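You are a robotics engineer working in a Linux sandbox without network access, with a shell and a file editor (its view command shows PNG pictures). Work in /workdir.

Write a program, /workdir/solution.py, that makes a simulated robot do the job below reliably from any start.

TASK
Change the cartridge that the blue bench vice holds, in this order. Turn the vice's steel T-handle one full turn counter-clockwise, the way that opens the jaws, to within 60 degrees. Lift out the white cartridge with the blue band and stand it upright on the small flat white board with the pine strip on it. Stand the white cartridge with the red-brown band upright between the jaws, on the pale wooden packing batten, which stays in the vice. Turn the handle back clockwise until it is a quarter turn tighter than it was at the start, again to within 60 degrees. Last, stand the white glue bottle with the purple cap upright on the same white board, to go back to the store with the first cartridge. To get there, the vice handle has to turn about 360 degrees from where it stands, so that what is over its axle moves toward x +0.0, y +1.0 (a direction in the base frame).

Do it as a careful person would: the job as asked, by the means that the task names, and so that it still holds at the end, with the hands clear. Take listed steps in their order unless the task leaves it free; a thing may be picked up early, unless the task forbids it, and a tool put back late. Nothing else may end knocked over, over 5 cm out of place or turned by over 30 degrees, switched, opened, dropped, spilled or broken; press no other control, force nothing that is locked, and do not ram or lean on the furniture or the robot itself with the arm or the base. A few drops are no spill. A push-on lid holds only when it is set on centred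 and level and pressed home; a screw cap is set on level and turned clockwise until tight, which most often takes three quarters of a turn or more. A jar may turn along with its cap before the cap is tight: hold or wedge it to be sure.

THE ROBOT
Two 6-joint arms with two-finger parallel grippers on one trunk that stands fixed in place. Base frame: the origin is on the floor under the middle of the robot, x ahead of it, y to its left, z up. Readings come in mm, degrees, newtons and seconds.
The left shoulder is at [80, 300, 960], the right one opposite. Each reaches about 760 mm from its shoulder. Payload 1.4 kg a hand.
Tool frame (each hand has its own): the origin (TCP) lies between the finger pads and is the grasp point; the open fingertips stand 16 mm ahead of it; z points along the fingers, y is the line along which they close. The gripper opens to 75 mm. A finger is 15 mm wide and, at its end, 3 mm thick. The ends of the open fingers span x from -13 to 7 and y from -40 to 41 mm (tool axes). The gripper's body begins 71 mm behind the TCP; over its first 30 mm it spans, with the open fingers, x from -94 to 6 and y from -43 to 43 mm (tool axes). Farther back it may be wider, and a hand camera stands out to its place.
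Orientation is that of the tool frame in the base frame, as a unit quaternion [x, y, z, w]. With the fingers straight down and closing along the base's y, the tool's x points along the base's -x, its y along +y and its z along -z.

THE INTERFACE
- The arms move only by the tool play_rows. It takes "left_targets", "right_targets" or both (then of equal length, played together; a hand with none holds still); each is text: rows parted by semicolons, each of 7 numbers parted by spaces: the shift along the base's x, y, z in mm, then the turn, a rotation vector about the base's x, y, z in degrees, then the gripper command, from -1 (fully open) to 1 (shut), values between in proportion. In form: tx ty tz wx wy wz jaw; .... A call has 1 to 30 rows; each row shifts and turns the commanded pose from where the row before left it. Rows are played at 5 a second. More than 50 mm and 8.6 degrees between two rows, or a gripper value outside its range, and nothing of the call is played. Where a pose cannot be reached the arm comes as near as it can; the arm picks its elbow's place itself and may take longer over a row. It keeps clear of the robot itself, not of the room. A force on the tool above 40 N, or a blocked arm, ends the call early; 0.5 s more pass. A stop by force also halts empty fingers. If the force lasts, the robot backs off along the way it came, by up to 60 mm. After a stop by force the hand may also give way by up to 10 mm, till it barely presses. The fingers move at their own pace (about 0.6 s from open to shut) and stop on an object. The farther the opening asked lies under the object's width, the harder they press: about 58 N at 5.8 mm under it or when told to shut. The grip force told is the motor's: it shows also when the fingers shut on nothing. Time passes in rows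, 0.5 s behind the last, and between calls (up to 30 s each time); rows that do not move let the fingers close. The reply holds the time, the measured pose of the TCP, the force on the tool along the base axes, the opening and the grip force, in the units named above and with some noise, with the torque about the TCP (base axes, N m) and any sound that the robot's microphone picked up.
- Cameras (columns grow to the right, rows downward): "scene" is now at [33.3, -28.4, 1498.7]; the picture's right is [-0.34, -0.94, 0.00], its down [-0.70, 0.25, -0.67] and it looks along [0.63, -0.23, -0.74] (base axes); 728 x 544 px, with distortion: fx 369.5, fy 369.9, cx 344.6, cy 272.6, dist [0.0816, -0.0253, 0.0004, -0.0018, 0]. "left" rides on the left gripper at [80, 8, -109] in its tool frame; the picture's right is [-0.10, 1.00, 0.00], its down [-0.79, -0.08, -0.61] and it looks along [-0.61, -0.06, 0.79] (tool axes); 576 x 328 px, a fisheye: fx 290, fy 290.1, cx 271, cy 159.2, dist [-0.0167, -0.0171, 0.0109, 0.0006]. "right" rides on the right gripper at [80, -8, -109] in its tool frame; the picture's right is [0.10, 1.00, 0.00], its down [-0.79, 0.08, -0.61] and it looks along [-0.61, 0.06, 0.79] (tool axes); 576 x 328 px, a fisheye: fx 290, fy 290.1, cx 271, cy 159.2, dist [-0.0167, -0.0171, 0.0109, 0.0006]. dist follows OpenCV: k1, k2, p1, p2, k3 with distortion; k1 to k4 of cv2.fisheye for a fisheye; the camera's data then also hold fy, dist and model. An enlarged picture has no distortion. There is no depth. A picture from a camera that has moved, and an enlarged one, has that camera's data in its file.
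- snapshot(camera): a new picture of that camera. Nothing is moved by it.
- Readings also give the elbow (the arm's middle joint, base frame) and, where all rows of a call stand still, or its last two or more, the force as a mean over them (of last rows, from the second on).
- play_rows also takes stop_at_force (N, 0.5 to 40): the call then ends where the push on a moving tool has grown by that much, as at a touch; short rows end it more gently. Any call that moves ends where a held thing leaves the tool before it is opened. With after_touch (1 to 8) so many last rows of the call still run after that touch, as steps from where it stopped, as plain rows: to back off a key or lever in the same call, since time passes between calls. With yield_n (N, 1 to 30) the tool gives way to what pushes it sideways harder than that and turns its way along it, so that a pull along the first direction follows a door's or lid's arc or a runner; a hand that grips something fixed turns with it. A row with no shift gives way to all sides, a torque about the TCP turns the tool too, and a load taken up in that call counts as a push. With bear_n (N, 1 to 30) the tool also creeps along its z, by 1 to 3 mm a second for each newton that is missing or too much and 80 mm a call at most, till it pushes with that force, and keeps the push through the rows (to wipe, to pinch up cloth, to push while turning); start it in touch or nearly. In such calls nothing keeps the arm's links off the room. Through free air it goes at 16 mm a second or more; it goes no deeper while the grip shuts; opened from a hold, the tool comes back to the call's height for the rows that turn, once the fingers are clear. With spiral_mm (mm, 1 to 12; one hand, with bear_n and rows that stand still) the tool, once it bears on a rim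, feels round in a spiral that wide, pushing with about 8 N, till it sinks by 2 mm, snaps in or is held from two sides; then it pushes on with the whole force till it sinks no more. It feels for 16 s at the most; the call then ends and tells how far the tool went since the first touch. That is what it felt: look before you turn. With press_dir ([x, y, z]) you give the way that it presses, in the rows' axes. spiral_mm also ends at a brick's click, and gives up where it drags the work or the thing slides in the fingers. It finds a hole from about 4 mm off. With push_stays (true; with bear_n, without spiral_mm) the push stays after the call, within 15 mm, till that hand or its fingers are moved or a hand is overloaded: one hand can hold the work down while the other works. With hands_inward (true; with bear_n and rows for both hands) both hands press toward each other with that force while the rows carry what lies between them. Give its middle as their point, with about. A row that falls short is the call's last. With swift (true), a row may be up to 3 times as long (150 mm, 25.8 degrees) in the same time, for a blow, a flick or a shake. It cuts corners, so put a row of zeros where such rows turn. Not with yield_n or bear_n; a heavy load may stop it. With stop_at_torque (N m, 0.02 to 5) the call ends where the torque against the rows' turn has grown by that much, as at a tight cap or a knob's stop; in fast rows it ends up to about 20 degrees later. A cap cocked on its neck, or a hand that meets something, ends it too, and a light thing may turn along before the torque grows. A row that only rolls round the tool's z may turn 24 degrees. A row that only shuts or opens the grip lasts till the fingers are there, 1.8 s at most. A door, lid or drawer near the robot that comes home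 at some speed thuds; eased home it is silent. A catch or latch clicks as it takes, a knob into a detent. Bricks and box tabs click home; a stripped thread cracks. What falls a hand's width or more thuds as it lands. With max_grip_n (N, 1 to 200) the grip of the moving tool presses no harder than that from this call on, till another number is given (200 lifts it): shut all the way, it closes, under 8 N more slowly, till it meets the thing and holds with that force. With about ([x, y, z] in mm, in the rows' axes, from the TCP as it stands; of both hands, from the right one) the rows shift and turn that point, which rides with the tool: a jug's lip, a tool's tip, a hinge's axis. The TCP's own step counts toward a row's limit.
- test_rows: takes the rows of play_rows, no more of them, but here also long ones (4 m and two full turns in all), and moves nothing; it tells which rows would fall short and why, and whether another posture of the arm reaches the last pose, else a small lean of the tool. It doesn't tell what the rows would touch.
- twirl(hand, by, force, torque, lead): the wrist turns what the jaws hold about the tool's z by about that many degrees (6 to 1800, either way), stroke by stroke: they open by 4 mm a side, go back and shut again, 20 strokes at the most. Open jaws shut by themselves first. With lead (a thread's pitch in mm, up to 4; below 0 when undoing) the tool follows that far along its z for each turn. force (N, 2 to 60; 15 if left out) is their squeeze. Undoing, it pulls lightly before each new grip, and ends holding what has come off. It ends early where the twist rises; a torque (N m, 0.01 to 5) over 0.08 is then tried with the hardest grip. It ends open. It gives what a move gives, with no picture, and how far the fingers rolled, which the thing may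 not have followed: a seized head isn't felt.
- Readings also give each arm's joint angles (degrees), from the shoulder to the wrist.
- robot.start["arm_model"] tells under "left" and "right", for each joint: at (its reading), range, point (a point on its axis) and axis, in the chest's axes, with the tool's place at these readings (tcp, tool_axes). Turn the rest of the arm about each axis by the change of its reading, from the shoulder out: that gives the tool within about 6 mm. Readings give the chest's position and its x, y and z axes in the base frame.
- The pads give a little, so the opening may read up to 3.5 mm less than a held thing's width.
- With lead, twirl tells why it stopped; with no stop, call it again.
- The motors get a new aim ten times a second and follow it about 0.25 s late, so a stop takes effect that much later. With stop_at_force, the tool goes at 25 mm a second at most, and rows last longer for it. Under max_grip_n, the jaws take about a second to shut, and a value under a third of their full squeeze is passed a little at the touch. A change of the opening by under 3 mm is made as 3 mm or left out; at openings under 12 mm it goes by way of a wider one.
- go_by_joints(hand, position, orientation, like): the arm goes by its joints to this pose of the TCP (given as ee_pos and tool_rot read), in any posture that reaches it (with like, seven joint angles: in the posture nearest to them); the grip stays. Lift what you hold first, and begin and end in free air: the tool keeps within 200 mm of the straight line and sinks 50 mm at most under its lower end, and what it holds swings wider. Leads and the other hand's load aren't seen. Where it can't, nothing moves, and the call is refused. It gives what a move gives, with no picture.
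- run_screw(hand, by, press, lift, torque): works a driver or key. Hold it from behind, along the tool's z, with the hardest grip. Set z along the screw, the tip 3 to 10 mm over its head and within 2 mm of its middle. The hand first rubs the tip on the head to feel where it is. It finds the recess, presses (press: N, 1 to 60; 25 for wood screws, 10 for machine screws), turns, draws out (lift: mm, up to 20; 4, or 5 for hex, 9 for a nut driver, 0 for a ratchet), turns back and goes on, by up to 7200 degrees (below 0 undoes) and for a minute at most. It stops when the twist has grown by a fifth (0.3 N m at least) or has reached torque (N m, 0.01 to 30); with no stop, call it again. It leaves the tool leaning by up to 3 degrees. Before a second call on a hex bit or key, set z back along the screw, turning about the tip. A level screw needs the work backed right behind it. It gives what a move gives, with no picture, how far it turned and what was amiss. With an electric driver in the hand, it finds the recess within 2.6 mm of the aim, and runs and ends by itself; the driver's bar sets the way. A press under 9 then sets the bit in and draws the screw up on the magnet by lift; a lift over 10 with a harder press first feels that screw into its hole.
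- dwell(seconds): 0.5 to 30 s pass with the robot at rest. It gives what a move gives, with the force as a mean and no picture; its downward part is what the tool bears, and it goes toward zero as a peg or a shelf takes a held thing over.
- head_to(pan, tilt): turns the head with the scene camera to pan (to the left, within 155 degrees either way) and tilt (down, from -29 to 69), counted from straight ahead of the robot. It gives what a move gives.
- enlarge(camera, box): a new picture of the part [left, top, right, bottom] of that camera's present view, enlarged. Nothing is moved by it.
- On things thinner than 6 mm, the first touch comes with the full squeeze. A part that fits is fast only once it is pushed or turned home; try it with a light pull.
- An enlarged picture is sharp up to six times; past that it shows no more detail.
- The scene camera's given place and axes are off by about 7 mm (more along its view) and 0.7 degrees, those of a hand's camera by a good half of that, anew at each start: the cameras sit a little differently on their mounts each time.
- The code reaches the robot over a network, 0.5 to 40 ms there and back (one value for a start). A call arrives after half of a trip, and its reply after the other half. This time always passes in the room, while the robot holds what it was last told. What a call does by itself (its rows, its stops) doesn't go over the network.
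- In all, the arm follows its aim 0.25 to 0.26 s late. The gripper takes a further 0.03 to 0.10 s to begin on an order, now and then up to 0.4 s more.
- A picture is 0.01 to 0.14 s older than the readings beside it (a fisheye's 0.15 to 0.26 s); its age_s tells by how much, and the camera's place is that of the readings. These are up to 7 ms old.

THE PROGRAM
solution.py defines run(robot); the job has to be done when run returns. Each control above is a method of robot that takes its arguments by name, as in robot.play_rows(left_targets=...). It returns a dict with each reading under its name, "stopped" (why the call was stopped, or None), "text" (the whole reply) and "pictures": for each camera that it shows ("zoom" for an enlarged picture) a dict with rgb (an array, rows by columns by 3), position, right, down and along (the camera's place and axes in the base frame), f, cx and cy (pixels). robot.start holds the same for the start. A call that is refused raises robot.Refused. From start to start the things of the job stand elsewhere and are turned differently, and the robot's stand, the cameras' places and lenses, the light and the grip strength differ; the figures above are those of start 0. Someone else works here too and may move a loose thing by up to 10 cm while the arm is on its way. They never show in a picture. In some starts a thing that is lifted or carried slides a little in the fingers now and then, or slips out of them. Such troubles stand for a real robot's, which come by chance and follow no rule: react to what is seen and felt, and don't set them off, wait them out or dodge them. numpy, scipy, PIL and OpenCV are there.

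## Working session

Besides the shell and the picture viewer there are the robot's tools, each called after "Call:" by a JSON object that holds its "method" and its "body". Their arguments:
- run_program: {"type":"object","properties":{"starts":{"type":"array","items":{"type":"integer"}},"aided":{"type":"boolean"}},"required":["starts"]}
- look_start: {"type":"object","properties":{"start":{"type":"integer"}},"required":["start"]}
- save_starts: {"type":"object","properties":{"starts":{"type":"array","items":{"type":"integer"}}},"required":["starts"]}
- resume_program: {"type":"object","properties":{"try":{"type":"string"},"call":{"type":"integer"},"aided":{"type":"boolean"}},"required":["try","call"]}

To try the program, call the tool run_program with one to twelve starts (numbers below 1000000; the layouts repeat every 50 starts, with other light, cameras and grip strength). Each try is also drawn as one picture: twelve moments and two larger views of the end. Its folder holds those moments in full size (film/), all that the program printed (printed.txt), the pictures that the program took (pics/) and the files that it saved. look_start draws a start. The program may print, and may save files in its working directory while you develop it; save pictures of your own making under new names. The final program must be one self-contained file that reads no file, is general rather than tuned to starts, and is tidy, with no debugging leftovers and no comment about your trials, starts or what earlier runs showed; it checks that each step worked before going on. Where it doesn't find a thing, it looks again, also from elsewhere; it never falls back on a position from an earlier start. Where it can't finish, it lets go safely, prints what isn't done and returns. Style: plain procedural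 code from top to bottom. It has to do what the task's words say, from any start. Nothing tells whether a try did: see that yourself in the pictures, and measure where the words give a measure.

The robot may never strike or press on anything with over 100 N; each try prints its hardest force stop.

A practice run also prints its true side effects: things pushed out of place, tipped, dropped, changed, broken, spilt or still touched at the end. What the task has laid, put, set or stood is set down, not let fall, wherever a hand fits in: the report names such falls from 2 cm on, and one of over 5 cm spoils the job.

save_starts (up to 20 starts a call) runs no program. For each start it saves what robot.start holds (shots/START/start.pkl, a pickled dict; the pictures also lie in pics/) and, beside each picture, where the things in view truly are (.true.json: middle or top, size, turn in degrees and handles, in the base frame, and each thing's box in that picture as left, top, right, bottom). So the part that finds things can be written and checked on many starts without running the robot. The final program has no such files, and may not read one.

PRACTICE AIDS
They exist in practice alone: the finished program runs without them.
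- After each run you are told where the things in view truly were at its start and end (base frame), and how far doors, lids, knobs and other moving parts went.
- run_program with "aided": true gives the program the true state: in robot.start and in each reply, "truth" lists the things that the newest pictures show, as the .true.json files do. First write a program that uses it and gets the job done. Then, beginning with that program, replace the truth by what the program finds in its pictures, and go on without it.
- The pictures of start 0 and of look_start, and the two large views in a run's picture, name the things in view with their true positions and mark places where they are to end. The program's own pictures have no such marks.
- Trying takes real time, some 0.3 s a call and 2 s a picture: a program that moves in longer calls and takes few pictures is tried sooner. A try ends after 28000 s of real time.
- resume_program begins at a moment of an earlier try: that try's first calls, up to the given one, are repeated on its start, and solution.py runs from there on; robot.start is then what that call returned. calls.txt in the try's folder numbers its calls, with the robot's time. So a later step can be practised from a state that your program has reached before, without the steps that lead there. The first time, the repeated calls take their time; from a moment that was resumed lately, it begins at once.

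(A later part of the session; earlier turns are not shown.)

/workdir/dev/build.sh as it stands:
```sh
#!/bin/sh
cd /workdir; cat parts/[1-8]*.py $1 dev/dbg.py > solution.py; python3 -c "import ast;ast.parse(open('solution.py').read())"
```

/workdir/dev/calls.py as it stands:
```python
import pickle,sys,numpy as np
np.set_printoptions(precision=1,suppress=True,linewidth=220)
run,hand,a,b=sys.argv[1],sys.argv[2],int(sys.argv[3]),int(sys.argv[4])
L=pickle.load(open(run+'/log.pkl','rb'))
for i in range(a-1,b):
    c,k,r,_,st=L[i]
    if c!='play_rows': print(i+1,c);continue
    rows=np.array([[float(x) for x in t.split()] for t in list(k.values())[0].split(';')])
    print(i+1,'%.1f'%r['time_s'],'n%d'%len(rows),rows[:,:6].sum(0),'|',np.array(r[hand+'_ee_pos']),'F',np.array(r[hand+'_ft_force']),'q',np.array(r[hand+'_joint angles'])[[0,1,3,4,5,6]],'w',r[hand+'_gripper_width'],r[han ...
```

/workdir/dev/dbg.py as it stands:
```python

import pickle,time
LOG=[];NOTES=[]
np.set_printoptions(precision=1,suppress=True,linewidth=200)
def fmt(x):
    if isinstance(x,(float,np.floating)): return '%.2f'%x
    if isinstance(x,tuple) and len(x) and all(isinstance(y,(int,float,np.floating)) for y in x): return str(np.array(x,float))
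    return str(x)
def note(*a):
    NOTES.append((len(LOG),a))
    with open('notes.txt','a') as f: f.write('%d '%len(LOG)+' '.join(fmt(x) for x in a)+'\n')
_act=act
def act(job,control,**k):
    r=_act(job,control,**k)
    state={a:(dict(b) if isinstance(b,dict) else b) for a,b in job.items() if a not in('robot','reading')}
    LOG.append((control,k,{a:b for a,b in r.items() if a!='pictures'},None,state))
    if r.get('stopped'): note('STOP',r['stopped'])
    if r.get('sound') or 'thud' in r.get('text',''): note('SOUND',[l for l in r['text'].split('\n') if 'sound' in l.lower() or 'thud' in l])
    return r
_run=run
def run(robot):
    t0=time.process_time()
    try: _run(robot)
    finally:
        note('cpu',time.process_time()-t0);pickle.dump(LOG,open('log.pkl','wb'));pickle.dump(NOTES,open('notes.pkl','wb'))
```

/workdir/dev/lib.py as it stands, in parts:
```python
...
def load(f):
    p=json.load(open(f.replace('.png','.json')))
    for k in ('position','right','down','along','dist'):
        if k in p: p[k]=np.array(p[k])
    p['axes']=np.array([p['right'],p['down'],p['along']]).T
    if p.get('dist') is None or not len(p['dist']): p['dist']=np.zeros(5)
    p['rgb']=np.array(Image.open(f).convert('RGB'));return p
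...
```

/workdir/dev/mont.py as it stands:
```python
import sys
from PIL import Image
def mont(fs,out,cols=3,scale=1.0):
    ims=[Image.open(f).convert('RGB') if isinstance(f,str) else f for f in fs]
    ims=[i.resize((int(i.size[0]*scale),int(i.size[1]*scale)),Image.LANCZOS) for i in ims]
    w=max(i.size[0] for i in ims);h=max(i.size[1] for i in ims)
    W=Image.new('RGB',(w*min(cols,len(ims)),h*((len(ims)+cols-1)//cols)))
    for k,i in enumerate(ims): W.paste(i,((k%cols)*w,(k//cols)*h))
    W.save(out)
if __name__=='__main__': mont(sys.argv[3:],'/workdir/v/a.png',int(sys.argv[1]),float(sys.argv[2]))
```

```bash
cd /workdir && python3 - <<'E'
import pickle
L=pickle.load(open('runs/016_start19/log.pkl','rb'))
print(L[222][1]);print(L[222][2]['text']);print(L[221][2]['text'])
rows=L[222][1]['right_targets']
open('solution.py','w').write('''
def run(robot):
    robot.snapshot(camera="right")
    robot.enlarge(camera="scene",box=[200,200,500,425])
    for row in %r.split(";"):
        r=robot.play_rows(right_targets=row)
        print(r["right_ee_pos"],r["right_ft_force"],r["right_gripper_width"],r["stopped"])
        robot.snapshot(camera="right")
'''%rows)
E
```

```text
{'right_targets': '2.451 -4.737 3.771 -0.370 -0.063 -0.281 1.000; 4.713 -8.451 5.794 -0.615 -0.110 -0.474 1.000; 5.480 -9.183 5.150 -0.618 -0.116 -0.486 1.000; 5.585 -8.931 4.031 -0.562 -0.109 -0.452 1.000; 3.375 -5.246 1.938 -0.314 -0.062 -0.258 1.000; 0.000 0.000 0.000 0.000 0.000 0.000 1.000'}
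time_s: 389.4
left_ee_pos: [-76.0, 716.1, 1046.8]
left_tool_rot: [0.76, -0.554, -0.273, -0.201]
left_ft_force: [0.6, 0.3, 0.1]
left_ft_torque: [0.02, -0.02, -0.04]
left_gripper_width: 75.0
left_grasp_force: 0.0
left_joint angles: [-108.2, 10.8, 0.0, 83.8, 45.8, 89.6, -0.2]
left_elbow: [37.8, 365.9, 1218.9]
right_ee_pos: [493.4, -107.4, 812.9]
right_tool_rot: [0.363, 0.914, -0.063, 0.171]
right_ft_force: [4.2, 1.8, -0.5]
right_ft_torque: [0.01, 0.08, 0.02]
right_gripper_width: 0.0
right_grasp_force: 42.2
right_joint angles: [26.0, 47.9, 0.0, 74.3, 49.5, 109.4, 67.9]
right_elbow: [253.9, -204.8, 1136.9]
right joints allow a turn about the tool's z of: [50.0, -190.0]
chest position: [0.1, 0.0, 959.9]
chest axes: [[1.0, 0.0, 0.0], [0.0, 1.0, 0.0], [0.0, 0.0, 1.0]]
head pan, tilt: [21.4, 43.8]
stops so far: 1, the hardest at 40 N
stopped in row 3 (right hand): the force on the tool passed its limit at 40 N (the readings are from after the stop); the commanded pose is now the measured one
time_s: 388.3
left_ee_pos: [-76.2, 716.0, 1046.7]
left_tool_rot: [0.761, -0.554, -0.273, -0.201]
left_ft_force: [0.4, -0.8, -1.3]
left_ft_torque: [0.07, -0.02, 0.0]
left_gripper_width: 75.0
left_grasp_force: 0.1
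left_joint angles: [-108.3, 10.8, 0.0, 83.8, 45.8, 89.6, -0.2]
left_elbow: [37.8, 365.9, 1218.9]
right_ee_pos: [499.9, -107.7, 814.3]
right_tool_rot: [0.365, 0.907, -0.061, 0.199]
right_ft_force: [-3.0, 4.2, -5.4]
right_ft_torque: [0.16, -0.1, -0.09]
right_gripper_width: 18.4
right_grasp_force: 54.8
right_joint angles: [26.4, 47.0, 0.0, 76.0, 46.5, 111.7, 68.3]
right_elbow: [251.0, -205.0, 1140.0]
right joints allow a turn about the tool's z of: [40.0, -190.0]
chest position: [0.0, 0.0, 959.9]
chest axes: [[1.0, 0.0, 0.0001], [0.0, 1.0, 0.0], [-0.0001, 0.0, 1.0]]
head pan, tilt: [21.4, 43.8]
```

Call:
{"method": "resume_program", "body": {"try": "runs/016_start19", "call": 222}}

```text
start 19: the program ran to its end; ended at 393 s after 14 calls; force stops 0; side effects: vice handle is still touched; picture: runs/017_start19/film.png
truly, at the start (base frame, mm): vice handle middle [574.0, -148.0, 777.0], turned to 720.0 degrees (shut 0.0, open 4900.0); silicone cartridge middle [672.0, -20.0, 940.0], turned 45.0 degrees; cleated board middle [765.0, 129.0, 868.0], turned 135.0 degrees; adhesive cartridge middle [491.0, 334.0, 977.0], turned -126.0 degrees; pale batten middle [687.0, -35.0, 808.0], turned 45.0 degrees; glue bottle middle [533.0, 201.0, 947.0], turned 124.0 degrees; vice jaw middle [659.0, -62.0, 813.0], slid to 6.0 (shut -2.0, open 55.0)
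truly, at the end (base frame, mm): vice handle middle [574.0, -148.0, 777.0], turned to 692.5 degrees (shut 0.0, open 4900.0); silicone cartridge middle [719.0, 87.0, 995.0], turned 77.0 degrees; cleated board middle [765.0, 129.0, 868.0], turned 135.0 degrees; adhesive cartridge middle [681.0, -29.0, 940.0], turned -159.0 degrees; pale batten middle [687.0, -35.0, 808.0], turned 45.0 degrees; glue bottle middle [533.0, 201.0, 947.0], turned 124.0 degrees; vice jaw middle [659.0, -63.0, 813.0], slid to 5.7 (shut -2.0, open 55.0); pine cleat middle [765.0, 129.0, 886.0], turned 135.0 degrees; right cleat screw middle [815.0, 79.0, 884.0], slid to 26.0 (shut -1.0, open 27.0); left cleat screw middle [716.0, 178.0, 884.0], slid to 26.0 (shut -1.0, open 27.0)
truly, parts that move: vice handle turns from 0 (shut) to 4900 (open) degrees: 720 at the start, 366.2 to 720 on the way, 692.5 at the end; vice jaw slides from -2 (shut) to 55 (open) mm: 6 at the start, 2.1 to 6 on the way, 5.7 at the end; back right carcass screw slides from -1 (shut) to 23 (open) mm: 0 at the start, 0 to 0 on the way, 0 at the end; front right carcass screw slides from -1 (shut) to 23 (open) mm: 0 at the start, 0 to 0 on the way, 0 at the end; left cleat screw slides from -1 (shut) to 27 (open) mm: 26 at the start, 26 to 26 on the way, 26 at the end; right cleat screw slides from -1 (shut) to 27 (open) mm: 26 at the start, 26 to 26 on the way, 26 at the end
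[501.8, -109.4, 818.4] [-8.3, 1.0, -6.4] 18.6 None
[505.5, -114.0, 826.7] [-11.8, -1.2, -5.7] 18.6 None
[511.8, -120.2, 835.7] [-9.8, 1.6, -4.2] 18.6 None
[520.2, -128.7, 845.2] [-7.7, 3.4, -2.2] 18.6 None
[524.4, -132.7, 848.6] [-11.4, 0.9, -4.2] 18.6 None
[524.4, -132.7, 848.8] [-8.1, 2.4, -3.9] 18.6 None
```

```bash
cd /workdir && ls runs/017_start19/pics | head -30 && python3 dev/mont.py 2 1.3 $(ls runs/017_start19/pics/*.png | grep -v 000_ | head -4) && python3 - <<'E'
import pickle
L=pickle.load(open('runs/016_start19/log.pkl','rb'))
rows=L[222][1]['right_targets']
open('solution.py','w').write('''
def run(robot):
    r=robot.play_rows(right_targets=%r)
    print(r["right_ee_pos"],r["right_ft_force"],r["right_gripper_width"],r["stopped"])
    robot.snapshot(camera="right")
'''%rows)
E
```

```text
260_right.json
260_right.png
261_zoom.json
261_zoom.png
263_right.json
263_right.png
265_right.json
265_right.png
267_right.json
267_right.png
269_right.json
269_right.png
271_right.json
271_right.png
273_right.json
273_right.png
```

View /workdir/v/a.png

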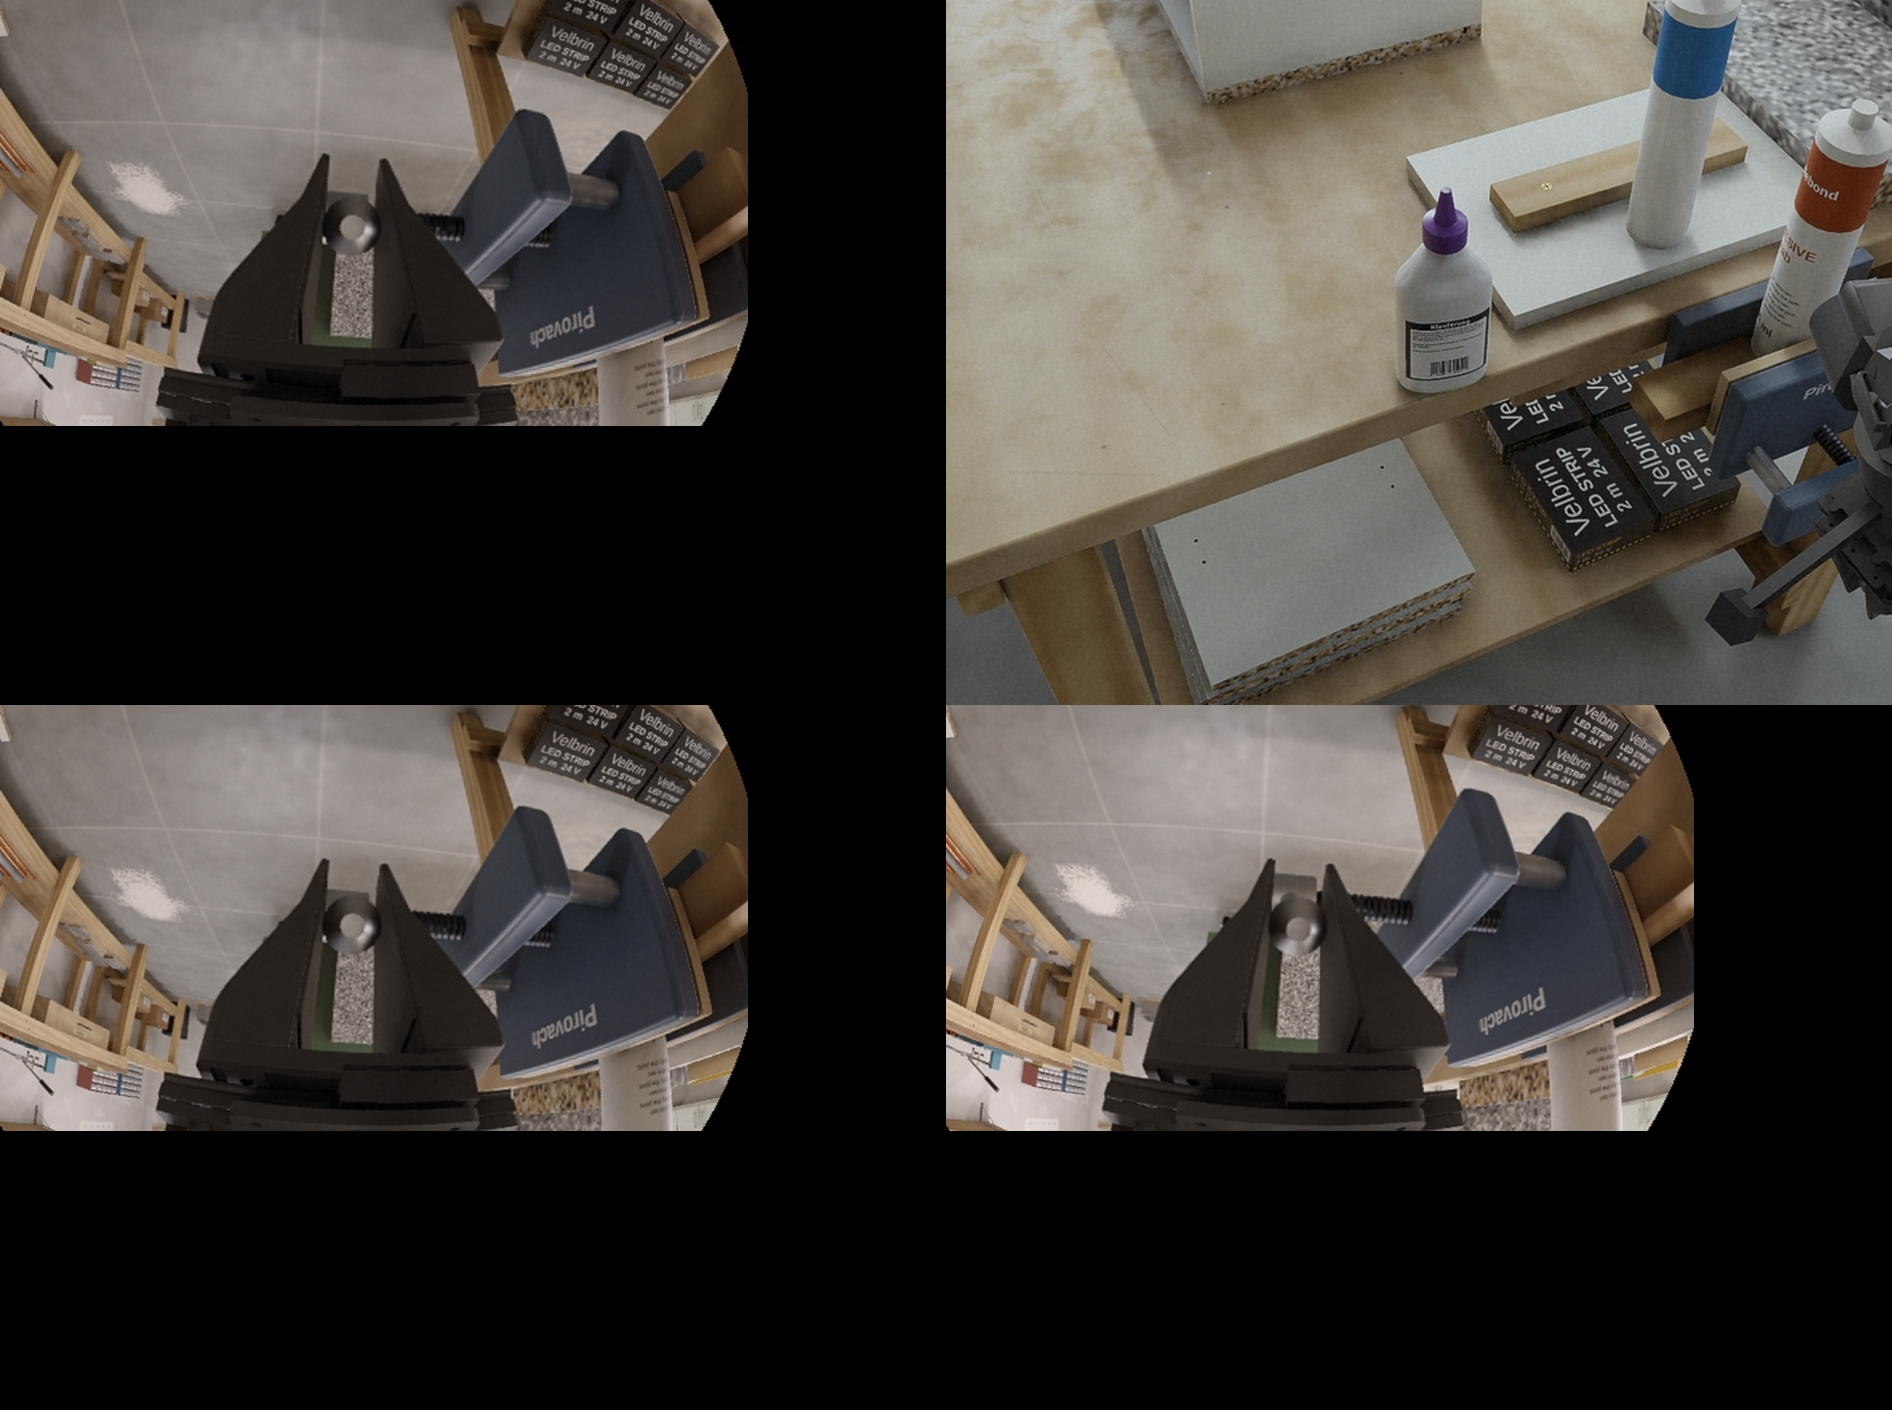

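Call:
{"method": "resume_program", "body": {"try": "runs/016_start19", "call": 222}}

```text
start 19: the program ran to its end; ended at 390 s after 2 calls; force stops 0; side effects: vice handle is still touched; picture: runs/018_start19/film.png
truly, at the start (base frame, mm): vice handle middle [574.0, -148.0, 777.0], turned to 720.0 degrees (shut 0.0, open 4900.0); silicone cartridge middle [672.0, -20.0, 940.0], turned 45.0 degrees; cleated board middle [765.0, 129.0, 868.0], turned 135.0 degrees; adhesive cartridge middle [491.0, 334.0, 977.0], turned -126.0 degrees; pale batten middle [687.0, -35.0, 808.0], turned 45.0 degrees; glue bottle middle [533.0, 201.0, 947.0], turned 124.0 degrees; vice jaw middle [659.0, -62.0, 813.0], slid to 6.0 (shut -2.0, open 55.0)
truly, at the end (base frame, mm): vice handle middle [572.0, -149.0, 777.0], turned to 524.4 degrees (shut 0.0, open 4900.0); silicone cartridge middle [719.0, 87.0, 995.0], turned 77.0 degrees; cleated board middle [765.0, 129.0, 868.0], turned 135.0 degrees; adhesive cartridge middle [681.0, -29.0, 940.0], turned -159.0 degrees; pale batten middle [687.0, -35.0, 808.0], turned 45.0 degrees; glue bottle middle [533.0, 201.0, 947.0], turned 124.0 degrees; vice jaw middle [657.0, -64.0, 813.0], slid to 3.8 (shut -2.0, open 55.0); pine cleat middle [765.0, 129.0, 886.0], turned 135.0 degrees; right cleat screw middle [815.0, 79.0, 884.0], slid to 26.0 (shut -1.0, open 27.0)
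truly, parts that move: vice handle turns from 0 (shut) to 4900 (open) degrees: 720 at the start, 524.4 to 720 on the way, 524.4 at the end; vice jaw slides from -2 (shut) to 55 (open) mm: 6 at the start, 3.8 to 6 on the way, 3.8 at the end; right cleat screw slides from -1 (shut) to 27 (open) mm: 26 at the start, 26 to 26 on the way, 26 at the end
[524.1, -135.4, 840.9] [-8.7, 0.7, -6.7] 17.6 None
```

```bash
cd /workdir && sed -n '/^5[0-9] \|^6[0-2] /p' runs/016_start22/notes.txt | cut -c1-200; python3 dev/calls.py runs/016_start22 right 48 58;  python3 dev/calls.py runs/016_start22 left 48 58; python3 - <<'E'
import pickle
L=pickle.load(open('runs/016_start19/log.pkl','rb'))
rows=L[222][1]['right_targets']
open('solution.py','w').write('''
def run(robot):
    r=robot.play_rows(right_targets="0 0 0 0 0 0 1;0 0 0 0 0 0 1;0 0 0 0 0 0 1",max_grip_n=25)
    print(r["right_ee_pos"],r["right_ft_force"],r["right_gripper_width"],r["right_grasp_force"],r["stopped"])
    r=robot.play_rows(right_targets=%r)
    print(r["right_ee_pos"],r["right_ft_force"],r["right_gripper_width"],r["right_grasp_force"],r["stopped"])
'''%rows)
E
```

```text
50    crank -55 -69.60 f 14.40 r 82.10 u 1.40 6.00
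51    crank -46 -66.20 f 18.40 r 82.10 u 1.30 6.00
52    crank -42 -65.70 f 22.90 r 81.90 u 1.40 6.00
53    crank -42 -65.10 f 23.30 r 81.80 u 1.40 6.00
54    crank -41 -64.10 f 23.30 r 81.90 u 1.60 6.00
55    crank -40 -62.70 f 23.30 r 81.80 u 1.70 6.00
61 handle 117.25 [-2.6 -0.1 -0.3 72.9] 0.42
61 stroke right 24 -107.13 37.87 72.87
48 74.8 n6 [-0.9  7.2 40.9  4.3  0.5 -0.3] | [ 177.9 -583.4  762.3] F [ 0.5 -5.5 -9.8] q [-74.2  61.7  75.9  73.1  81.5  15.8] w 18.4 52.2  []
49 76.4 n6 [-1.1 19.1 42.1  5.5  0.9 -0.2] | [ 179.  -583.4  794.8] F [ 1.2 -7.8 -7. ] q [-74.2  57.8  75.6  77.5  81.1  15.7] w 18.3 51.7  []
50 77.5 n6 [21.7 24.1 33.7  3.3 -2.6 -3.3] | [ 179.5 -579.9  807.2] F [ -0.4 -11.6  -5.9] q [-74.1  54.5  78.1  77.1  80.7  15.8] w 18.3 51.9  []
51 78.5 n5 [-1.2 21.3 24.1  5.   1.1 -0.3] | [ 179.5 -578.   811.7] F [ -0.7 -10.8  -4.9] q [-74.1  53.1  79.5  76.6  80.6  15.9] w 18.3 52.3  []
52 79.3 n5 [-0.5 16.2 22.8  5.7  1.3 -0.4] | [ 179.6 -577.6  812.2] F [ -0.7 -10.   -3.9] q [-74.1  52.9  79.7  76.5  80.6  15.9] w 18.3 51.8  []
53 80.0 n5 [ 0.5 11.5 23.9  6.1  1.4 -0.6] | [ 179.6 -577.1  812.9] F [ -1.2 -12.3  -2.8] q [-74.1  52.5  80.   76.4  80.5  15.9] w 18.3 51.9  []
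54 81.2 n3 [-0.   1.6  2.3  0.6  0.2 -0. ] | [ 179.8 -576.6  814.2] F [ -0.8 -13.1  -3.6] q [-74.1  52.1  80.5  76.2  80.5  15.9] w 18.3 51.8  []
55 82.3 n3 [-0.1  1.4  0.5  0.1  0.1  0. ] | [ 179.9 -575.6  815.9] F [ -0.3 -12.9  -3.4] q [-74.1  51.4  81.2  75.8  80.4  16. ] w 18.3 51.5  []
56 85.9 n15 [ -19.8  -97.7 -133.4  -30.5   -2.7    5.9] | [ 175.5 -585.9  753.3] F [3.1 3.2 8.6] q [-75.2  56.5  84.8  62.6  80.5  14.5] w 18.4 51.9  []
57 87.2 n3 [0. 0. 0. 0. 0. 0.] | [ 171.5 -624.8  724.6] F [-0.4  4.2  2.3] q [-75.6  57.2  85.   51.3  83.8  12.1] w 50.4 0.0  []
58 89.0 n6 [ -3.1 -16.4  62.8   0.    0.    0. ] | [ 166.8 -640.2  775.8] F [ 0.3 -0.2 -1.8] q [-76.7  54.3  77.4  62.8  84.1  10.9] w 50.4 0.1  []
48 74.8 n6 [-0.9  7.2 40.9  4.3  0.5 -0.3] | [ -75.5  716.7 1040.4] F [ 0.9 -0.7  0.5] q [-107.9   10.8   85.2   44.6   90.3    0.1] w 0.0 40.3  []
49 76.4 n6 [-1.1 19.1 42.1  5.5  0.9 -0.2] | [ -75.4  716.8 1040.3] F [ 0.  -0.5  0.5] q [-107.9   10.8   85.2   44.6   90.3    0.1] w 0.0 39.6  []
50 77.5 n6 [21.7 24.1 33.7  3.3 -2.6 -3.3] | [ -75.4  716.8 1040.3] F [ 0.9 -1.2  0.2] q [-107.9   10.8   85.2   44.6   90.3    0.1] w 0.0 40.0  []
51 78.5 n5 [-1.2 21.3 24.1  5.   1.1 -0.3] | [ -75.4  716.8 1040.3] F [ 1.1 -0.6  0.1] q [-107.9   10.8   85.2   44.6   90.3    0.1] w 0.0 40.4  []
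52 79.3 n5 [-0.5 16.2 22.8  5.7  1.3 -0.4] | [ -75.4  716.8 1040.2] F [ 0.3 -0.3 -0.7] q [-107.9   10.8   85.2   44.6   90.3    0.1] w 0.0 40.3  []
53 80.0 n5 [ 0.5 11.5 23.9  6.1  1.4 -0.6] | [ -75.4  716.8 1040.2] F [ 0.6 -0.8  0.3] q [-107.9   10.8   85.2   44.6   90.3    0.1] w 0.0 39.3  []
54 81.2 n3 [-0.   1.6  2.3  0.6  0.2 -0. ] | [ -75.4  716.8 1040.2] F [0.2 0.4 0.2] q [-107.9   10.8   85.2   44.6   90.3    0.1] w 0.0 40.4  []
55 82.3 n3 [-0.1  1.4  0.5  0.1  0.1  0. ] | [ -75.4  716.7 1040.2] F [ 0.7 -1.3 -0.2] q [-107.9   10.8   85.2   44.6   90.3    0.1] w 0.0 40.0  []
56 85.9 n15 [ -19.8  -97.7 -133.4  -30.5   -2.7    5.9] | [ -75.4  716.7 1040.1] F [ 0.5 -0.7  0.3] q [-107.9   10.8   85.2   44.6   90.3    0.1] w 0.0 40.1  []
57 87.2 n3 [0. 0. 0. 0. 0. 0.] | [ -75.4  716.7 1040. ] F [ 0.5 -0.5  0.5] q [-107.9   10.8   85.2   44.6   90.3    0.1] w 0.0 40.3  []
58 89.0 n6 [ -3.1 -16.4  62.8   0.    0.    0. ] | [ -75.4  716.7 1040. ] F [ 0.4 -0.2 -0.2] q [-107.9   10.8   85.2   44.6   90.3    0.1] w 0.0 40.4  []
```

Call:
{"method": "resume_program", "body": {"try": "runs/016_start19", "call": 222}}

```text
start 19: the program ran to its end; ended at 391 s after 2 calls; force stops 0; side effects: vice handle is still touched; picture: runs/019_start19/film.png
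truly, at the start (base frame, mm): vice handle middle [574.0, -148.0, 777.0], turned to 720.0 degrees (shut 0.0, open 4900.0); silicone cartridge middle [672.0, -20.0, 940.0], turned 45.0 degrees; cleated board middle [765.0, 129.0, 868.0], turned 135.0 degrees; adhesive cartridge middle [491.0, 334.0, 977.0], turned -126.0 degrees; pale batten middle [687.0, -35.0, 808.0], turned 45.0 degrees; glue bottle middle [533.0, 201.0, 947.0], turned 124.0 degrees; vice jaw middle [659.0, -62.0, 813.0], slid to 6.0 (shut -2.0, open 55.0)
truly, at the end (base frame, mm): vice handle middle [574.0, -148.0, 777.0], turned to 695.9 degrees (shut 0.0, open 4900.0); silicone cartridge middle [719.0, 87.0, 995.0], turned 77.0 degrees; cleated board middle [765.0, 129.0, 868.0], turned 135.0 degrees; adhesive cartridge middle [681.0, -29.0, 940.0], turned -159.0 degrees; pale batten middle [687.0, -35.0, 808.0], turned 45.0 degrees; glue bottle middle [533.0, 201.0, 947.0], turned 124.0 degrees; vice jaw middle [659.0, -63.0, 813.0], slid to 5.7 (shut -2.0, open 55.0); pine cleat middle [765.0, 129.0, 886.0], turned 135.0 degrees; right cleat screw middle [815.0, 79.0, 884.0], slid to 26.0 (shut -1.0, open 27.0)
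truly, parts that move: vice handle turns from 0 (shut) to 4900 (open) degrees: 720 at the start, 659.3 to 720 on the way, 695.9 at the end; vice jaw slides from -2 (shut) to 55 (open) mm: 6 at the start, 5.3 to 6 on the way, 5.7 at the end; right cleat screw slides from -1 (shut) to 27 (open) mm: 26 at the start, 26 to 26 on the way, 26 at the end
[501.4, -109.4, 817.6] [-5.3, 1.6, -5.4] 18.4 27.7 None
[527.9, -136.2, 851.9] [-7.0, 1.4, -3.0] 18.8 27.4 None
```

```bash
cd /workdir && cat > dev/mk_rock.py <<'E'
import pickle,sys,numpy as np
L=pickle.load(open('/workdir/runs/016_start19/log.pkl','rb'))
rows=np.array([[float(x) for x in t.split()] for t in L[222][1]['right_targets'].split(';')])
txt=lambda R:'; '.join(' '.join('%.3f'%x for x in r) for r in R)
back=np.vstack([rows[-2::-1]*[-1,-1,-1,-1,-1,-1,1],rows[-1:]])
back2=np.vstack([back[-2:-1]*[3,3,3,3,3,3,1]]*3+[rows[-1:]]);fw2=back2*[-1,-1,-1,-1,-1,-1,1]
open('/workdir/solution.py','w').write('''
def run(robot):
    for k in range(25):
        for rows in (%r,%r,%r,%r):
            r=robot.play_rows(right_targets=rows,max_grip_n=%s)
            if r["stopped"] or r["right_gripper_width"]<17.9: print(k,r["right_ee_pos"],r["right_ft_force"],r["right_gripper_width"],r["right_grasp_force"],r["stopped"]);return
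    print("all fine",r["right_ee_pos"],r["right_gripper_width"])
'''%(txt(rows),txt(back),txt(back2),txt(fw2),sys.argv[1]))
E
python3 dev/mk_rock.py 200
```

```text
(no output)
```

Call:
{"method": "resume_program", "body": {"try": "runs/016_start19", "call": 222}}

```text
start 19: the program ran to its end; ended at 390 s after 1 calls; force stops 0; side effects: vice handle is still touched; picture: runs/020_start19/film.png
truly, at the start (base frame, mm): vice handle middle [574.0, -148.0, 777.0], turned to 720.0 degrees (shut 0.0, open 4900.0); silicone cartridge middle [672.0, -20.0, 940.0], turned 45.0 degrees; cleated board middle [765.0, 129.0, 868.0], turned 135.0 degrees; adhesive cartridge middle [491.0, 334.0, 977.0], turned -126.0 degrees; pale batten middle [687.0, -35.0, 808.0], turned 45.0 degrees; glue bottle middle [533.0, 201.0, 947.0], turned 124.0 degrees; vice jaw middle [659.0, -62.0, 813.0], slid to 6.0 (shut -2.0, open 55.0)
truly, at the end (base frame, mm): vice handle middle [572.0, -149.0, 777.0], turned to 524.4 degrees (shut 0.0, open 4900.0); silicone cartridge middle [719.0, 87.0, 995.0], turned 77.0 degrees; cleated board middle [765.0, 129.0, 868.0], turned 135.0 degrees; adhesive cartridge middle [681.0, -29.0, 940.0], turned -159.0 degrees; pale batten middle [687.0, -35.0, 808.0], turned 45.0 degrees; glue bottle middle [533.0, 201.0, 947.0], turned 124.0 degrees; vice jaw middle [657.0, -64.0, 813.0], slid to 3.8 (shut -2.0, open 55.0); pine cleat middle [765.0, 129.0, 886.0], turned 135.0 degrees; right cleat screw middle [815.0, 79.0, 884.0], slid to 26.0 (shut -1.0, open 27.0)
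truly, parts that move: vice handle turns from 0 (shut) to 4900 (open) degrees: 720 at the start, 524.4 to 720 on the way, 524.4 at the end; vice jaw slides from -2 (shut) to 55 (open) mm: 6 at the start, 3.8 to 6 on the way, 3.8 at the end; right cleat screw slides from -1 (shut) to 27 (open) mm: 26 at the start, 26 to 26 on the way, 26 at the end
0 [524.1, -135.4, 840.9] [-8.7, 0.7, -6.7] 17.6 54.6 None
```

```bash
cd /workdir && python3 dev/mk_rock.py 25
```

```text
(no output)
```

Call:
{"method": "resume_program", "body": {"try": "runs/016_start19", "call": 222}}

```text
start 19: the program ran to its end; ended at 390 s after 1 calls; force stops 0; side effects: none; picture: runs/021_start19/film.png
truly, at the start (base frame, mm): vice handle middle [574.0, -148.0, 777.0], turned to 720.0 degrees (shut 0.0, open 4900.0); silicone cartridge middle [672.0, -20.0, 940.0], turned 45.0 degrees; cleated board middle [765.0, 129.0, 868.0], turned 135.0 degrees; adhesive cartridge middle [491.0, 334.0, 977.0], turned -126.0 degrees; pale batten middle [687.0, -35.0, 808.0], turned 45.0 degrees; glue bottle middle [533.0, 201.0, 947.0], turned 124.0 degrees; vice jaw middle [659.0, -62.0, 813.0], slid to 6.0 (shut -2.0, open 55.0)
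truly, at the end (base frame, mm): vice handle middle [570.0, -151.0, 777.0], turned to 230.5 degrees (shut 0.0, open 4900.0); silicone cartridge middle [719.0, 87.0, 995.0], turned 77.0 degrees; cleated board middle [765.0, 129.0, 868.0], turned 135.0 degrees; adhesive cartridge middle [681.0, -29.0, 940.0], turned -159.0 degrees; pale batten middle [687.0, -35.0, 808.0], turned 45.0 degrees; glue bottle middle [533.0, 201.0, 947.0], turned 124.0 degrees; vice jaw middle [655.0, -66.0, 813.0], slid to 0.6 (shut -2.0, open 55.0); pine cleat middle [765.0, 129.0, 886.0], turned 135.0 degrees
truly, parts that move: vice handle turns from 0 (shut) to 4900 (open) degrees: 720 at the start, 230.5 to 720 on the way, 230.5 at the end; vice jaw slides from -2 (shut) to 55 (open) mm: 6 at the start, 0.6 to 6 on the way, 0.6 at the end
0 [549.3, -137.1, 859.0] [3.6, 1.2, -0.2] 10.4 0.1 stopped in row 3 (right hand): the held thing left the tool; the commanded pose is now the measured one
```

```bash
cd /workdir && sh dev/build.sh && awk '$1>=84 && $1<=150' runs/016_start23/notes.txt | cut -c1-200; python3 dev/calls.py runs/016_start23 right 90 140 | cut -c1-230
```

```text
84 stands red [458.6 235.6 860. ] [-0.3 -0.3  7.2] 0.63 True
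86 stands bottle [523.7 175.1 860. ] [-0.2 -0.5 17.6] 0.53 True
86 blue {'merit': np.float64(30.725554741393516), 'hand': 'right', 'pitch': 0.0, 'yaw': np.float64(32.83026241131996), 'slope': 0, 'spot': (-1, 0)}
91 stands blue [ 673.2 -102.8  823. ] [ 0.  -0.1  0.7] 0.64 True
92 hand right blue [-7.1 16.7 21.3 -1.  -4.5  1.9 -2. ] 0.46 True
95 hand right blue [-6.7 17.8 23.8 -1.  -4.5  1.7 -1.8] 0.50 True
97   gripped 45.10 [ 15.5  41.1  89.8 -44.7  17.2  -2.1] 32.83 17.63
98 STOP stopped in row 14 (right hand): the arm was blocked; the commanded pose is now the measured one
101    lifted [-0.3 -0.8  0.8]
101  carry blue [722.1  -2.2 877. ] 25.71 -4 1
105    off [ 0.2  0.4 -1.4]
106 slide blue [-1.3 -0.4 -3.1  0.3  0.2] 0.51
106 hover blue right (array([168.4,   9.9, -24.4]), array([[ 0.1,  0. ,  1. ],
108 held right blue [-6.7 17.8 23.8] [-9.6 23.8 31.7 -1.6 -2.2] 0.59
110 board [766.3  41.3  44.6] [765.8  41.7  44.4] 0.59
111 STOP stopped in row 5 (right hand): the force on the tool passed its limit at 40 N (the readings are from after the stop); the commanded pose is now the measured one
111    off [-14.9 -10.3 -44.6]
114    lifted [-2.  -0.1  3.5]
114  carry blue [704.6  15.6 877. ] 28.12 -4 1
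115 STOP stopped in row 6 (right hand): the arm was blocked; the commanded pose is now the measured one
118    lifted [-0.9 -0.7 -5.2]
118  carry blue [704.6  15.6 877. ] 28.12 -4 1
122    off [1.3 0.7 0.7]
123 slide blue [-2.6 -0.  -3.8 -0.3  0.1] 0.50
123 hover blue right (array([169. ,   9.9, -25.6]), array([[ 0.1,  0. ,  1. ],
125 held right blue [-9.6 23.8 31.7] [-6.5 23.7 35.3 -1.8  0.2] 0.56
127 board [766.3  41.3  44.6] [765.4  41.6  44.2] 0.59
128 STOP stopped in row 5 (right hand): the arm was blocked; the commanded pose is now the measured one
129 STOP stopped in row 5 (right hand): the force on the tool passed its limit at 40 N (the readings are from after the stop); the commanded pose is now the measured one
130 STOP stopped in row 5 (right hand): the force on the tool passed its limit at 40 N (the readings are from after the stop); the commanded pose is now the measured one
132    off [-13.   -8.3 -32.9]
134    lifted [1.8 1.  3.2]
134  carry blue [683.5  36.9 877. ] 30.30 -4 1
136    off [ 1.5  0.  -3.1]
137 slide blue [-2.7  0.4 -3.1 -0.9  1.2] 0.52
137 hover blue right (array([168.3,   9.9, -25.7]), array([[ 0.1,  0. ,  1. ],
139 held right blue [-6.5 23.7 35.3] [-11.8  24.7  32.7  -2.   -1.6] 0.54
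141 board [766.3  41.3  44.6] [765.6  41.4  44.2] 0.58
142    off [-0.8  0.1 -2.6]
144    off [-0.7  0.6 -2.4]
145    lower 35.75 6.30 1.60
146    lower 34.42 1.70 -0.80
146    stands off [-4.4 -1.4 -6.1]
148    lifted [ 1.4  1.1 -6. ]
149    off [ 1.9  1.3 -0.6]
150    lower 35.28 2.10 1.60
90 head_to
91 enlarge
92 snapshot
93 154.7 n4 [13.9 30.4 -1.7 -1.1 -4.  -0. ] | [ 620.8 -111.7 1003.8] F [-3.9 -2.   1.2] q [ 13.1  30.4 109.7 -52.5  69.8  -2. ] w 74.9 0.1  []
94 155.8 n3 [ 4.3 -0.1  5.2  0.1 -0.8 -0.3] | [ 626.1 -111.3 1010.5] F [-4.6 -1.4  0.8] q [ 13.2  30.9 108.3 -52.7  70.2  -2.2] w 74.9 0.0  []
95 snapshot
96 157.7 n5 [50.4 32.8  2.3  0.1  0.2 -0.1] | [ 676.9  -79.  1015.6] F [-5.9 -1.6  0.4] q [ 15.5  41.1  89.8 -44.8  72.5  -2.3] w 74.9 0.1  []
97 159.0 n3 [0. 0. 0. 0. 0. 0.] | [ 677.2  -79.1 1015.6] F [-5.1 -2.2  0.4] q [ 15.5  41.1  89.8 -44.7  72.8  -2.1] w 45.1 53.4  []
98 162.9 n14 [ -2.4  -0.3 124.3   2.2  -8.   -0.1] | [ 678.9  -78.8 1052.1] F [-0.2 -0.3 -1.1] q [ 15.5  37.5  82.5 -29.3  72.7  -2.2] w 45.1 53.1 stopped in row 14 (right hand): the arm was blocked; the com []
99 164.6 n6 [-4.  -0.7 29.3  0.9 -3.2 -0.2] | [ 678.7  -78.9 1056.2] F [ 4.7  1.7 -2.3] q [ 15.5  37.1  82.3 -28.8  72.8  -2.3] w 45.1 53.2  []
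100 166.3 n6 [-3.6 -0.5 26.   0.9 -3.  -0.1] | [ 678.   -79.3 1079.6] F [10.3  1.9 -3. ] q [ 15.7  35.7  81.7 -29.7  73.4  -2.3] w 45.1 52.9  []
101 167.8 n5 [-1.6  0.3  6.6  0.4 -1.1  0.3] | [ 676.2  -78.8 1088.4] F [ 6.9  1.2 -2.4] q [ 15.7  35.1  82.2 -31.1  73.1  -2.3] w 45.1 52.7  []
102 170.2 n9 [45.6 97.  34.1  2.5  0.5 -6.9] | [ 720.4   18.3 1130.7] F [-15.7  -8.6  -7.9] q [25.9 57.7 34.  -6.7 90.2 -2.7] w 45.1 52.5  []
103 172.1 n7 [  7.2   2.8 -16.   -1.1   1.1  -0.3] | [ 732.6   24.4 1083.5] F [16.2  7.  -0.4] q [26.1 64.8 27.3 -3.  90.5 -3.2] w 45.1 52.9  []
104 173.8 n6 [-6.6 -3.9 24.9  0.8 -1.8  0. ] | [ 728.8   20.4 1104.9] F [17.6  8.7 -1.1] q [25.9 62.7 27.7 -2.4 90.5 -3.4] w 45.1 52.5  []
105 175.3 n5 [-2.5 -0.2  7.9  0.6 -0.9  0.1] | [ 727.4   21.6 1113.1] F [17.6  8.5 -1. ] q [26.  62.1 28.1 -3.5 90.5 -3.4] w 45.1 52.6  []
106 snapshot
107 head_to
108 enlarge
109 head_to
110 enlarge
111 180.7 n6 [-2.2  5.3  5.6  0.   0.4  0.1] | [ 726.6   24.8 1076.5] F [-11.5  -6.   -7.5] q [26.3 64.2 26.6  1.8 90.6 -3.2] w 45.1 52.9 stopped in row 5 (right hand): the force on the tool passed  []
112 183.0 n9 [-20.   -9.6  47.8   2.8  -5.8   0. ] | [ 709.8   16.4 1103.3] F [6.6 2.5 0.1] q [26.3 53.5 43.3 -6.7 90.7 -3.4] w 45.1 53.2  []
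113 184.8 n6 [-1.4 -0.4 16.9  1.2 -2.4  0.1] | [ 709.5   16.6 1112.2] F [ 8.9  5.1 -2. ] q [26.4 52.7 44.8 -9.5 90.7 -3.4] w 45.1 52.4  []
114 186.3 n5 [-0.3 -0.2  9.4  0.6 -1.   0.1] | [ 708.2   17.3 1127. ] F [ 6.3  3.1 -2. ] q [26.5 52.5 43.1 -9.1 90.7 -3.4] w 45.1 52.6  []
115 188.5 n6 [-3.3 28.   0.5 -0.  -0.   2.2] | [ 708.2   43.9 1080.4] F [ 1.8  0.6 -1.4] q [28.2 59.9 33.5 -0.1 90.4 -3.1] w 45.1 52.3 stopped in row 6 (right hand): the arm was blocked; the comm []
116 190.7 n8 [-21.7 -11.   43.9   3.2  -6.4  -0. ] | [ 692.7   36.2 1102.9] F [10.3  6.1 -0.6] q [ 28.3  50.2  51.1 -12.9  90.5  -3.3] w 45.1 52.3  []
117 192.4 n6 [-3.3 -1.8 16.7  0.7 -1.2  0. ] | [ 691.6   35.2 1115.9] F [ 8.8  4.3 -1.3] q [ 28.3  49.7  50.2 -12.7  90.5  -3.4] w 45.1 52.5  []
118 193.9 n5 [-1.7 -0.6  6.2  0.3 -0.5  0.1] | [ 690.2   34.8 1118.3] F [10.3  4.9 -1. ] q [ 28.3  49.1  51.1 -13.4  90.5  -3.3] w 45.1 52.6  []
119 195.6 n6 [16.3 10.2  1.1  0.  -0.   0.1] | [ 705.    43.  1125.6] F [ 7.6  4.  -1.5] q [28.3 56.7 35.9 -6.1 90.5 -3.3] w 45.1 52.0  []
120 197.2 n5 [ 2.2  2.4 -1.8 -0.  -0.1  0.2] | [ 708.4   46.5 1117.8] F [10.3  5.1  0.3] q [28.4 58.8 33.  -4.9 90.3 -3.3] w 45.1 52.5  []
121 198.7 n5 [-1.2 -1.   4.6  0.2 -0.3 -0.1] | [ 709.8   46.5 1113.9] F [12.8  7.1 -0.2] q [28.3 59.8 31.5 -3.7 90.3 -3.3] w 45.1 52.7  []
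122 200.2 n5 [-2.6 -1.1  7.8  0.4 -0.7 -0.1] | [ 708.1   46.  1124.3] F [17.7  8.6  0.9] q [28.4 58.9 32.1 -4.8 90.3 -3.3] w 45.1 52.4  []
123 snapshot
124 head_to
125 enlarge
126 head_to
127 enlarge
128 205.7 n6 [ 2.6 -0.7  8.4  0.2 -0.3 -0.1] | [ 709.7   46.2 1095. ] F [ 5.   2.5 -2.7] q [28.3 65.7 18.7  8.8 90.3 -3.1] w 45.1 52.4 stopped in row 5 (right hand): the arm was blocked; the comm []
129 207.2 n6 [-1.5 -1.8 27.8  2.3 -4.5 -0.2] | [ 712.9   46.5 1098.6] F [-9.5 -7.2 -4.4] q [28.2 63.8 24.   3.  90.4 -3.1] w 45.1 52.4 stopped in row 5 (right hand): the force on the tool passed  []
130 208.7 n6 [-3.4 -1.7 24.   1.4 -2.9  0.1] | [ 712.8   47.7 1074. ] F [9.8 4.8 1.5] q [28.3 64.6 25.   4.5 90.4 -3. ] w 45.1 52.2 stopped in row 5 (right hand): the force on the tool passed  []
131 210.6 n7 [-5.  -3.5 44.3  2.5 -5.   0.1] | [ 708.9   45.5 1066.7] F [16.   7.9 -0.6] q [28.3 61.8 30.8  2.9 90.4 -3.2] w 45.1 52.2  []
132 212.2 n7 [-2.7 -2.2 50.7  3.  -5.9  0. ] | [ 713.4   45.9 1092.6] F [-22.3 -11.6 -12.5] q [28.1 65.6 20.5  6.  90.2 -3.3] w 45.1 51.8  []
133 214.4 n8 [-17.6  -9.7  36.2   2.9  -5.3   0. ] | [ 695.4   37.7 1166.7] F [ 8.4  5.  -0.3] q [28.3 52.4 38.8 -9.4 90.3 -3.4] w 44.9 52.5  []
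134 216.1 n6 [  5.2   1.4 -31.3  -1.5   2.9  -0.1] | [ 698.5   37.6 1131.2] F [ 6.6  4.4 -2.1] q [28.1 52.6 42.8 -9.7 90.3 -3.3] w 44.9 52.1  []
135 217.8 n6 [-8.5 29.8  0.4  0.  -0.   2.3] | [ 690.2   65.1 1134.3] F [ 6.4  3.1 -1.4] q [30.4 55.7 36.5 -6.8 90.3 -3.2] w 44.9 52.6  []
136 219.5 n6 [ 0.5  3.  -6.6 -0.5  0.8  0. ] | [ 691.7   68.  1124.7] F [12.3  6.6  0.4] q [30.5 57.  35.3 -5.8 90.4 -3.3] w 44.9 52.3  []
137 snapshot
138 head_to
139 enlarge
140 head_to
```

```bash
cd /workdir && grep -l "slipped" runs/*/printed.txt | while read f; do d=$(dirname $f); echo "== $d $(cat $f | head -3)"; grep -n -B4 -A8 "held thing left" $d/notes.txt | cut -c1-200 | grep -v "board\b"; done | head -120
```

```text
== runs/014_start11 The blue-band cartridge has slipped out of the fingers.
43-91 stands blue [608.8 -25.4 823. ] [0.3 0.3 3.5] 0.39 False
44-92 hand left blue [-11.    0.7  15.2  -1.1  -1.4  -0.7  -1.7] 0.65 True
45-95 hand left blue [-11.5   1.5  15.3  -1.4  -1.6  -1.   -1.9] 0.60 True
46-99   gripped 46.10 [-31.2  35.6  85.  -16.7   0.7  -0.6] -30.67 179.41
47:100 STOP stopped in row 13 (left hand): the held thing left the tool; the commanded pose is now the measured one
49-108 stands blue [630.9 -37.6 823. ] [-19.8   9.1  -6.7] 0.67 True
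50-110 stands red [390.5 310.5 860. ] [  0.    0.  -12.8] 0.64 True
51-112 stands bottle [486.2 218.8 860. ] [ -0.1  -0.1 179.2] 0.62 True
52-112 blue {'merit': np.float64(47.84114323313538), 'hand': 'left', 'pitch': 16.0, 'yaw': np.float64(-30.796917799905906), 'slope': 16, 'spot': 0.0}
53-117 stands blue [611.1 -28.5 823. ] [-0.6  0.1 11.5] 0.38 False
54-118 hand left blue [-10.8   0.5  15.3  -1.4  -1.8  -0.7  -1.2] 0.64 True
55-120 hand left blue [-11.8   1.2  15.1  -1.6  -2.3  -0.8  -2.9] 0.61 True
== runs/014_start12 The blue-band cartridge has slipped out of the fingers.
42-86 stands blue [ 469.3 -496.5  823. ] [  0.7   0.2 -22.9] 0.47 False
43-87 hand right blue [-1.5  4.1 -1.2  2.3 -1.1  2.5  3.2] 0.56 True
44-91 hand right blue [-2.5  4.5 -0.8  2.2 -0.7  3.   2.7] 0.56 True
45-94   gripped 45.90 [-28.6   2.1 125.5 -13.   10.4  -2.2] -18.14 -15.39
46:95 STOP stopped in row 12 (right hand): the held thing left the tool; the commanded pose is now the measured one
48-102 stands blue [ 497.7 -510.2  823. ] [-30.5   9.8   9.2] 0.53 True
49-104 stands red [539.  -57.7 860. ] [ 0.1 -0.  -5.7] 0.63 True
50-106 stands bottle [ 655.1 -137.7  860. ] [  0.1   0.  -15.7] 0.55 True
51-106 blue {'merit': np.float64(50.740633667494556), 'hand': 'right', 'pitch': 24.0, 'yaw': np.float64(-18.69744590504076), 'slope': 24, 'spot': -55.0}
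52-110 stands blue [ 467.2 -500.4  823. ] [  0.7   0.2 -21.7] 0.37 False
53-111 hand right blue [-3.5  4.9 -0.8  3.  -1.1  1.8  1.5] 0.56 True
54-114 hand right blue [-2.8  4.4 -0.7  2.6 -1.   1.7  1.4] 0.56 True
== runs/016_start22 The glue bottle has slipped out of the fingers.
145-261 stands bottle [ 442.  -286.5  860. ] [0. 0. 0.] 0.00 False
146-262 hand right bottle [-2.2  0.3  1.6  1.3  1.6 -2.   0.2] 0.53 True
147-264 hand right bottle [-2.2  0.5  3.5  1.6  1.2 -2.5 -1. ] 0.47 True
148-266   gripped 41.40 [ 20.6  12.7 112.8  36.3 -58.3  68.4] -57.98 101.07
149:267 STOP stopped in row 8 (right hand): the held thing left the tool; the commanded pose is now the measured one
150-268    lower 8.44 0.30 1.32
151-269    lower 7.94 0.50 -0.66
153-276 stands blue [ 525.3 -487.5  877. ] [0.3 0.1 2.9] 0.56 True
154-278 stands red [ 370.4 -542.4  823. ] [ 0.   0.2 18.9] 0.65 True
155-280 stands bottle [ 443.5 -289.6  860. ] [ -2.5   4.9 120.4] 0.58 True
156-280 bottle {'merit': np.float64(41.504516821366494), 'hand': 'right', 'pitch': 34.0, 'yaw': np.float64(-57.70443727469982), 'slope': 34, 'spot': (-1, 105)}
157-283 stands bottle [ 441.1 -284.7  860. ] [  0.3   1.4 118.2] 0.62 False
```

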